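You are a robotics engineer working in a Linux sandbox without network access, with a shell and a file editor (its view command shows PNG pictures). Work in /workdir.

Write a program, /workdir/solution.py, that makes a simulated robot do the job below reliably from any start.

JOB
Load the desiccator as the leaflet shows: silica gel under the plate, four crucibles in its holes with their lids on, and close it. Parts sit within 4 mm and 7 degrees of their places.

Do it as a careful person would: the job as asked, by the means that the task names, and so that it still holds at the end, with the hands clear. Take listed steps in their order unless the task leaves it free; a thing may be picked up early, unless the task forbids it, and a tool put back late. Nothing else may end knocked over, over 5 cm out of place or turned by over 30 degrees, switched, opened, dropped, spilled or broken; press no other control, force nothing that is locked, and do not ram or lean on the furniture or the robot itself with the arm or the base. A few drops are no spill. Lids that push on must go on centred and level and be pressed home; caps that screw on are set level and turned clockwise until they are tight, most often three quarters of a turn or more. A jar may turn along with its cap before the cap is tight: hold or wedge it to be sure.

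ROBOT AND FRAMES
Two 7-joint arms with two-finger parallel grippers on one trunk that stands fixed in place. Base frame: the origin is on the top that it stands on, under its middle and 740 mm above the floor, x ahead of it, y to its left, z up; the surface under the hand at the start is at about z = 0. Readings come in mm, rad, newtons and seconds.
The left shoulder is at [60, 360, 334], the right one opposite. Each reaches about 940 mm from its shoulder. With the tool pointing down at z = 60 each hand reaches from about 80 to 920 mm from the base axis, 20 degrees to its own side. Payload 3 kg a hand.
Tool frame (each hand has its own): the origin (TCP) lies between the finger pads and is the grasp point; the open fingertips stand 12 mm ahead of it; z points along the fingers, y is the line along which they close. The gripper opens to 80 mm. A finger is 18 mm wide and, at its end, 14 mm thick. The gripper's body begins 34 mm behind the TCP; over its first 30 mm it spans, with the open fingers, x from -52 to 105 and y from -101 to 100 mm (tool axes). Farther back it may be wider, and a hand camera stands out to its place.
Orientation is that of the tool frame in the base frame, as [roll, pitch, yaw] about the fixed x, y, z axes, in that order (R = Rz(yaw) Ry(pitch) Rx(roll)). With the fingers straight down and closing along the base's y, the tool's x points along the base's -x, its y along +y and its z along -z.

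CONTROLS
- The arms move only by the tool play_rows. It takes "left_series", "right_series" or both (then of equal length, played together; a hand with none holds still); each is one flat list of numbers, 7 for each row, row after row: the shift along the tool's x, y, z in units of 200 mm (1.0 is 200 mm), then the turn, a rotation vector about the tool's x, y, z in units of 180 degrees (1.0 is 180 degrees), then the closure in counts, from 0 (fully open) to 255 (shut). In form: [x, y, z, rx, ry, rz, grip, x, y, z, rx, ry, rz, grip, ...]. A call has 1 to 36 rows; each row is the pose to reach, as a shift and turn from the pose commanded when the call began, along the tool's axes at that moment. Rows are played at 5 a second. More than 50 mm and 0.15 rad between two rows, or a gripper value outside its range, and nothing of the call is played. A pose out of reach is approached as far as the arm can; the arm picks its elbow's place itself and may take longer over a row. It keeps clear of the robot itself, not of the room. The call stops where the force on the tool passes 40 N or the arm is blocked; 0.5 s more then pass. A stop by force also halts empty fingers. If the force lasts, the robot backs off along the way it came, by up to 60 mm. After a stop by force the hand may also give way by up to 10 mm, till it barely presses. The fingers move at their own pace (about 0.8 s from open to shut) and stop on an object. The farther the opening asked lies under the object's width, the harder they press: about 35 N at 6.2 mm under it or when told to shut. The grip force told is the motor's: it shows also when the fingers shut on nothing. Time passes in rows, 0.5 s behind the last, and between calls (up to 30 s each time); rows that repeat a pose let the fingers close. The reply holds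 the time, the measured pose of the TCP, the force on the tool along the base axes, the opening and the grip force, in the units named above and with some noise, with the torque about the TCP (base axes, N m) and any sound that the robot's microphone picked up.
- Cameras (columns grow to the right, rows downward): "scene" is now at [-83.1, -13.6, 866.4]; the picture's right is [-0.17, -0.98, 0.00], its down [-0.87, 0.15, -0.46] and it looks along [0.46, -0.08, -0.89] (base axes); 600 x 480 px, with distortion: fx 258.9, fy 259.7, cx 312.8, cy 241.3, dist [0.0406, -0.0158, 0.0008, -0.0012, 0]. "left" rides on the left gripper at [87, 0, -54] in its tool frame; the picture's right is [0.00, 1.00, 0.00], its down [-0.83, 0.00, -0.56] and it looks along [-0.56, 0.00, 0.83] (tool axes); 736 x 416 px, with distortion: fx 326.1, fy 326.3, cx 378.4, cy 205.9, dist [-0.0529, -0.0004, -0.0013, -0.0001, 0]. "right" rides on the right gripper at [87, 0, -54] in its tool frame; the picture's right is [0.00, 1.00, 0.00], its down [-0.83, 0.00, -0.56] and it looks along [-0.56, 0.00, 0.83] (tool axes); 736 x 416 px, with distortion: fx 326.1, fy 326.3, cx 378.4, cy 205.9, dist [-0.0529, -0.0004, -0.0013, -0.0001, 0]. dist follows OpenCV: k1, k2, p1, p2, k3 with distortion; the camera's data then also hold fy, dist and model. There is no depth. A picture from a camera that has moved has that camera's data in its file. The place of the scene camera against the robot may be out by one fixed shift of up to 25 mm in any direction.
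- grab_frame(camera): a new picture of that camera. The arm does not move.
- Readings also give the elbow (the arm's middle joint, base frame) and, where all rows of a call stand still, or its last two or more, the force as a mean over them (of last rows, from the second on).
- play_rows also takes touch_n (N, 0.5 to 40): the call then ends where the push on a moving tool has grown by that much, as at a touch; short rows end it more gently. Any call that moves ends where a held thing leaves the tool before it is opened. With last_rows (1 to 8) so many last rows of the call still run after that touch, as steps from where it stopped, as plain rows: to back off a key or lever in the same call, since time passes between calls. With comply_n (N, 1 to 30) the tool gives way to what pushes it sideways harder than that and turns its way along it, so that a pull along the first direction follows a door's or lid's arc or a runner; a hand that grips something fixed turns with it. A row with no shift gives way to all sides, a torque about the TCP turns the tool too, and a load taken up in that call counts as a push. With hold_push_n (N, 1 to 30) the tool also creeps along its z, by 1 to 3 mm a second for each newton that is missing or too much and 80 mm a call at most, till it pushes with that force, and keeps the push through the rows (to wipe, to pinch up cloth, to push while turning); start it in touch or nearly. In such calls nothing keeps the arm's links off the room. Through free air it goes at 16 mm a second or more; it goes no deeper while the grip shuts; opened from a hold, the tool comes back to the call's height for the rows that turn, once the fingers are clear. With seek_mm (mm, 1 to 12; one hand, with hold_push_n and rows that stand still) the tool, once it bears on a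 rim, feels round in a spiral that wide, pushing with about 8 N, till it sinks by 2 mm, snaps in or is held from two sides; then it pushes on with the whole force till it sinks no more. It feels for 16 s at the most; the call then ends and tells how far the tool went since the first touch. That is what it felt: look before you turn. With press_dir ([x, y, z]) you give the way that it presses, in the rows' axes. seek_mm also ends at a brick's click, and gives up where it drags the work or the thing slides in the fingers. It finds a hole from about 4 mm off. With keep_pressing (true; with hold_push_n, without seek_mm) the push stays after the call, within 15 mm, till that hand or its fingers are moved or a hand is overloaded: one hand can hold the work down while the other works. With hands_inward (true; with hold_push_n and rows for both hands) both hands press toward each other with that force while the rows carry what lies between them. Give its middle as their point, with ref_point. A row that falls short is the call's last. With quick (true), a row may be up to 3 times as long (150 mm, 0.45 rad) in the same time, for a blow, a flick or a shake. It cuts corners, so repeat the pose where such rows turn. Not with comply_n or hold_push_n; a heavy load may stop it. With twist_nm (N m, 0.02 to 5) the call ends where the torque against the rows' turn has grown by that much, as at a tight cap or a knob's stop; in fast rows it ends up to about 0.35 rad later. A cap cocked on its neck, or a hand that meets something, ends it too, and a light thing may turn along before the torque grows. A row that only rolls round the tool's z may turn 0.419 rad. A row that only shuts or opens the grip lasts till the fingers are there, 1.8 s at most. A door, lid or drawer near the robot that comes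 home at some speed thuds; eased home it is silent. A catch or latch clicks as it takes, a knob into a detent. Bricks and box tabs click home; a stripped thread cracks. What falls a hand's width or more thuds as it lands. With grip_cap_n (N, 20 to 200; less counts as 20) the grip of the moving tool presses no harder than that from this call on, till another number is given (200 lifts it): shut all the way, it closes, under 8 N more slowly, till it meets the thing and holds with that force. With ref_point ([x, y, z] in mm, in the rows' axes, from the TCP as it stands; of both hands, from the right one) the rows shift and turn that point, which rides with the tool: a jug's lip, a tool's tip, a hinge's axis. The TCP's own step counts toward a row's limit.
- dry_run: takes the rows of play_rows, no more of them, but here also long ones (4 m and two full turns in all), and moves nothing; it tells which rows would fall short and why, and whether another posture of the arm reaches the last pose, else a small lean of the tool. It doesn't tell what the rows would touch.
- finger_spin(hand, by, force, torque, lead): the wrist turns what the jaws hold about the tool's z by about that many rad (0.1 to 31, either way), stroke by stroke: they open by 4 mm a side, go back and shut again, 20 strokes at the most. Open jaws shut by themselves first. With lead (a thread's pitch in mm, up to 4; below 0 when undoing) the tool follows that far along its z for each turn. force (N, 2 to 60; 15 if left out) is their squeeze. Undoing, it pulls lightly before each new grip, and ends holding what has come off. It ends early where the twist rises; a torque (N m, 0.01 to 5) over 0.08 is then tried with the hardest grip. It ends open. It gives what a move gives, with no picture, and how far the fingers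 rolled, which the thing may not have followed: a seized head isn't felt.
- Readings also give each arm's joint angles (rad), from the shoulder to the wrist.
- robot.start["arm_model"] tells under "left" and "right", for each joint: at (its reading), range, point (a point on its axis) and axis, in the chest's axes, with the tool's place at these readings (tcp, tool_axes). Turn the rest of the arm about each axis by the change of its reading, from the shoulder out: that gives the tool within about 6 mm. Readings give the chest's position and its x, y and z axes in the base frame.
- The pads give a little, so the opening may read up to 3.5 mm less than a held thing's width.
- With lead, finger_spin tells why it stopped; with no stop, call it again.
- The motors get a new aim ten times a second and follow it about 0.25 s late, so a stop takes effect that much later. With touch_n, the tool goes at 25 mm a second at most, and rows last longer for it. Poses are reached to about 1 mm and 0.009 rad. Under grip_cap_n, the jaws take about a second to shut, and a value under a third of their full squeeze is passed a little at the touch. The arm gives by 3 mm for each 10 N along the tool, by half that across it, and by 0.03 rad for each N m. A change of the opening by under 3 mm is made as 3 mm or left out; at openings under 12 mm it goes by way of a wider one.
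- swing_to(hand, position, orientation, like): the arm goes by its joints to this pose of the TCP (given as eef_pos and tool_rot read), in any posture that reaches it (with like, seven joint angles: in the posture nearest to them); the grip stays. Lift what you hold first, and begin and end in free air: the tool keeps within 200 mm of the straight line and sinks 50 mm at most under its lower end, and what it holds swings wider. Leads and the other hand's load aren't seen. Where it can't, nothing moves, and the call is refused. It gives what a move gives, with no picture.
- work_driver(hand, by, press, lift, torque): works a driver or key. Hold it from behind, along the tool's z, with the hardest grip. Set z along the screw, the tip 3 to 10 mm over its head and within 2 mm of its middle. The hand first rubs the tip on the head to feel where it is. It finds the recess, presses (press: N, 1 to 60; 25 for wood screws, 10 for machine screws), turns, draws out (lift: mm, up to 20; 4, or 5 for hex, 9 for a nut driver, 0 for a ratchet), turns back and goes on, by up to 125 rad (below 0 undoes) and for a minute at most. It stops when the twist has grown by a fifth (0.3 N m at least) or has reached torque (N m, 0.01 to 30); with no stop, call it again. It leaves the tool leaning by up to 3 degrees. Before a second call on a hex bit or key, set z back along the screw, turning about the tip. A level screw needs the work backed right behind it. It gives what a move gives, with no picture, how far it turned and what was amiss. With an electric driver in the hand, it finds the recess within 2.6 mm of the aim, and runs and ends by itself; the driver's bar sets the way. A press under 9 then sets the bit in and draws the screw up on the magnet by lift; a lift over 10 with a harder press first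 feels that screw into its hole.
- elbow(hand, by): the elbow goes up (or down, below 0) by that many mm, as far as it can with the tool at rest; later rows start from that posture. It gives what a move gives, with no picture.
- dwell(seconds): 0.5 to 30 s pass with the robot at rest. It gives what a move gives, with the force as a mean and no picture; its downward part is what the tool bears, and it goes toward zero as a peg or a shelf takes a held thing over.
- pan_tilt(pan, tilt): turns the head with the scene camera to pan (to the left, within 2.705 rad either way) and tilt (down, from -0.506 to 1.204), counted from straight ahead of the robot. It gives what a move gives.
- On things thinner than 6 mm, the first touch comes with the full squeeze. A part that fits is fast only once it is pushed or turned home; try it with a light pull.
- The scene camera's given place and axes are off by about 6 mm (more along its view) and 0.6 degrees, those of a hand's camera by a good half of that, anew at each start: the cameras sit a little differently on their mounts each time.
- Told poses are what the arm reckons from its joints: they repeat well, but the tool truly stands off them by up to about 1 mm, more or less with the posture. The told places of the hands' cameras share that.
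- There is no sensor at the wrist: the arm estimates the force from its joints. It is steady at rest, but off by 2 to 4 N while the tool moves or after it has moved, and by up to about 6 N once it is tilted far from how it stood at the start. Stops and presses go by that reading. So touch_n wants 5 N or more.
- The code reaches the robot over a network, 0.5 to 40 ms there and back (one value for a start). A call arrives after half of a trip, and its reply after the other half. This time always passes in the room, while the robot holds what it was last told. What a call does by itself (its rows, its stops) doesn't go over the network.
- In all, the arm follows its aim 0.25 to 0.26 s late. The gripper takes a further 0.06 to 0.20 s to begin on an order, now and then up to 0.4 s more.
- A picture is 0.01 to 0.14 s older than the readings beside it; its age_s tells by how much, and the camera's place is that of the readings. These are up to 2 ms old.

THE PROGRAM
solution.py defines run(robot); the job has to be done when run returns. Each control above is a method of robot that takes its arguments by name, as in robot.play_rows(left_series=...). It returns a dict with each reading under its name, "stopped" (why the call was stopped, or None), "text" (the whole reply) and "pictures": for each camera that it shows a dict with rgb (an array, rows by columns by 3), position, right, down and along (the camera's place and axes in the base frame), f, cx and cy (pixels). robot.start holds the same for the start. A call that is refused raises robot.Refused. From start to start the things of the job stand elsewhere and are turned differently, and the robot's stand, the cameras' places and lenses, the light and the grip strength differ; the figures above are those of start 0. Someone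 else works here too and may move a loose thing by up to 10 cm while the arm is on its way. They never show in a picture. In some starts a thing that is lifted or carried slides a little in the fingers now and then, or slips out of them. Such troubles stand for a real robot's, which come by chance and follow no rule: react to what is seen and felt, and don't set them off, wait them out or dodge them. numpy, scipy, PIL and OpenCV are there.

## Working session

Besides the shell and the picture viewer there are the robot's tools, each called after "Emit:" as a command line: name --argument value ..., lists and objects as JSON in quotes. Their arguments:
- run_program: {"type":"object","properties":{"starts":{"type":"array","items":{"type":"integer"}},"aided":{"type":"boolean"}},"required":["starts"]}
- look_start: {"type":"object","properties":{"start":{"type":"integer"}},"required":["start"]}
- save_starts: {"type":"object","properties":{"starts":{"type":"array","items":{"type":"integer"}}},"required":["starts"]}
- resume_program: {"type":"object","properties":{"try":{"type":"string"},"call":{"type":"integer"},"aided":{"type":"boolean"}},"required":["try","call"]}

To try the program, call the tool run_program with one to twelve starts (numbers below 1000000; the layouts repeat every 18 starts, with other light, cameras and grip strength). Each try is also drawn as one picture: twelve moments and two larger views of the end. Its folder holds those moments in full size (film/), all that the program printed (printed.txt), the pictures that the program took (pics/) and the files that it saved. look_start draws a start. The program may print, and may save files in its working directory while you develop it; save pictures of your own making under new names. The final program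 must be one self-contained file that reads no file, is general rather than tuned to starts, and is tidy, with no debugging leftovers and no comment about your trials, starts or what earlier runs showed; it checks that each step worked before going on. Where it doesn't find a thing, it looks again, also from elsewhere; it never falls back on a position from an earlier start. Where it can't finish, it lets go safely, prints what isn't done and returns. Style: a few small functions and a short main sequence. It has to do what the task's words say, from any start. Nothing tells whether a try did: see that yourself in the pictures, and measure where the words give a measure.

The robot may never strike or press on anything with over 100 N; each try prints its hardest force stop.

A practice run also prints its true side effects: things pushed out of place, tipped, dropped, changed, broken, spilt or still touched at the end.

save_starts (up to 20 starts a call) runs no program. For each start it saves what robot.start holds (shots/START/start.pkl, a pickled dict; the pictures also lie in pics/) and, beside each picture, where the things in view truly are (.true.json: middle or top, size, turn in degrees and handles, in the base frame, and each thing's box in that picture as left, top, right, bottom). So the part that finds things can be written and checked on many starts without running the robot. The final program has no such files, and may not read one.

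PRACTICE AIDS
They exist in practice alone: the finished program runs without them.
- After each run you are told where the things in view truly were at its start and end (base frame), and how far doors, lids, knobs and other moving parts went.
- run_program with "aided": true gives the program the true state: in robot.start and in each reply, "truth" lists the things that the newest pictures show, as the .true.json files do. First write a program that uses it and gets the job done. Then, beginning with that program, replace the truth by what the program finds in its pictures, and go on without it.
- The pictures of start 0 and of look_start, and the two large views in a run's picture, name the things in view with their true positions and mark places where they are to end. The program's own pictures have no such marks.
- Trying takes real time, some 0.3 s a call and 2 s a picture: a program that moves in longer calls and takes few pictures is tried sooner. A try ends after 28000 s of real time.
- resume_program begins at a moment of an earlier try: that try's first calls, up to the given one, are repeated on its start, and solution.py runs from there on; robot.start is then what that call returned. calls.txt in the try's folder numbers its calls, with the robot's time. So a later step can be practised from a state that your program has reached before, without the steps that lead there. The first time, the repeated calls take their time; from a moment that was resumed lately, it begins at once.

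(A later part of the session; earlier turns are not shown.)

View /tmp/b.png

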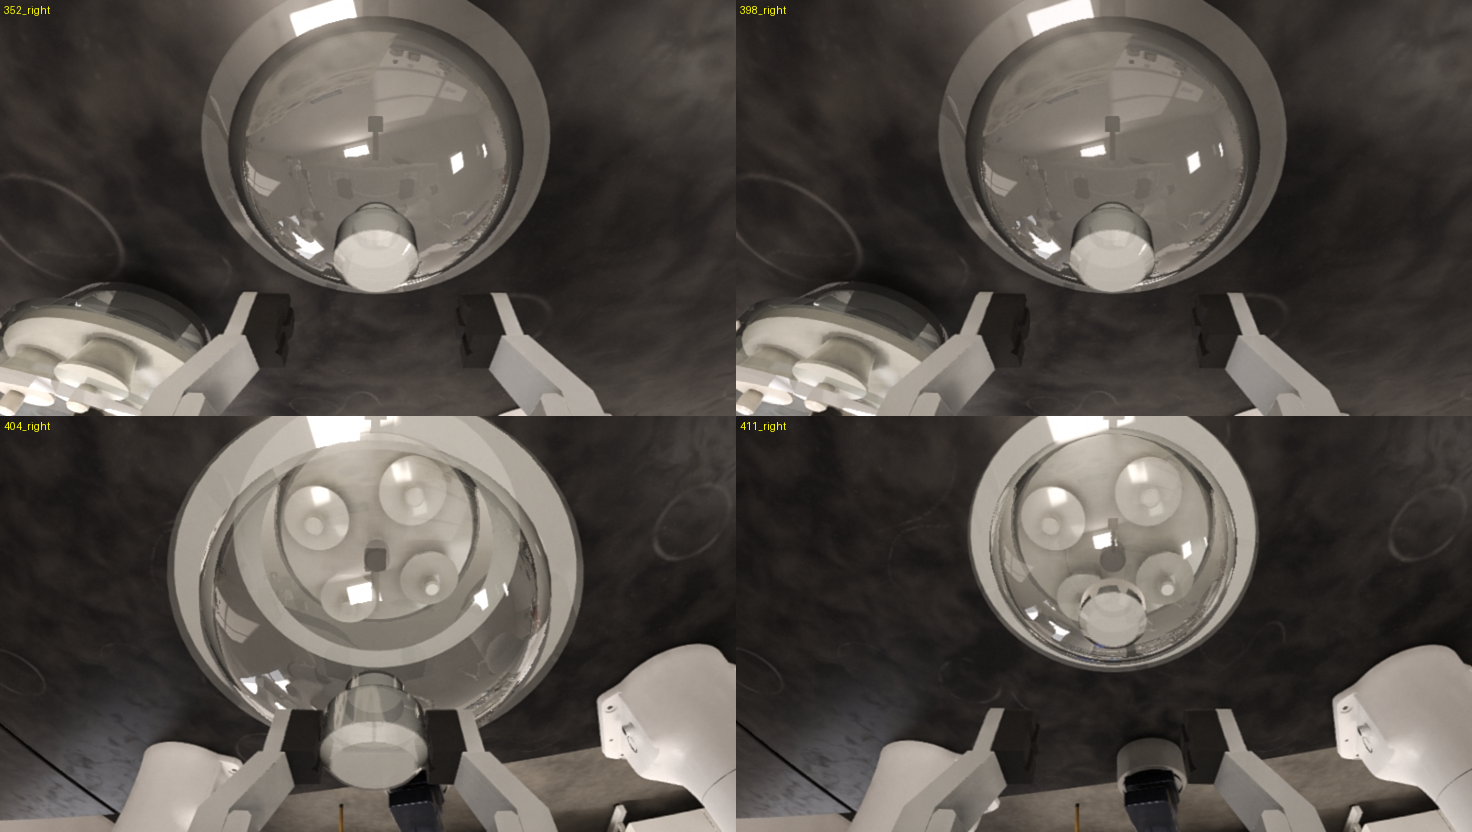

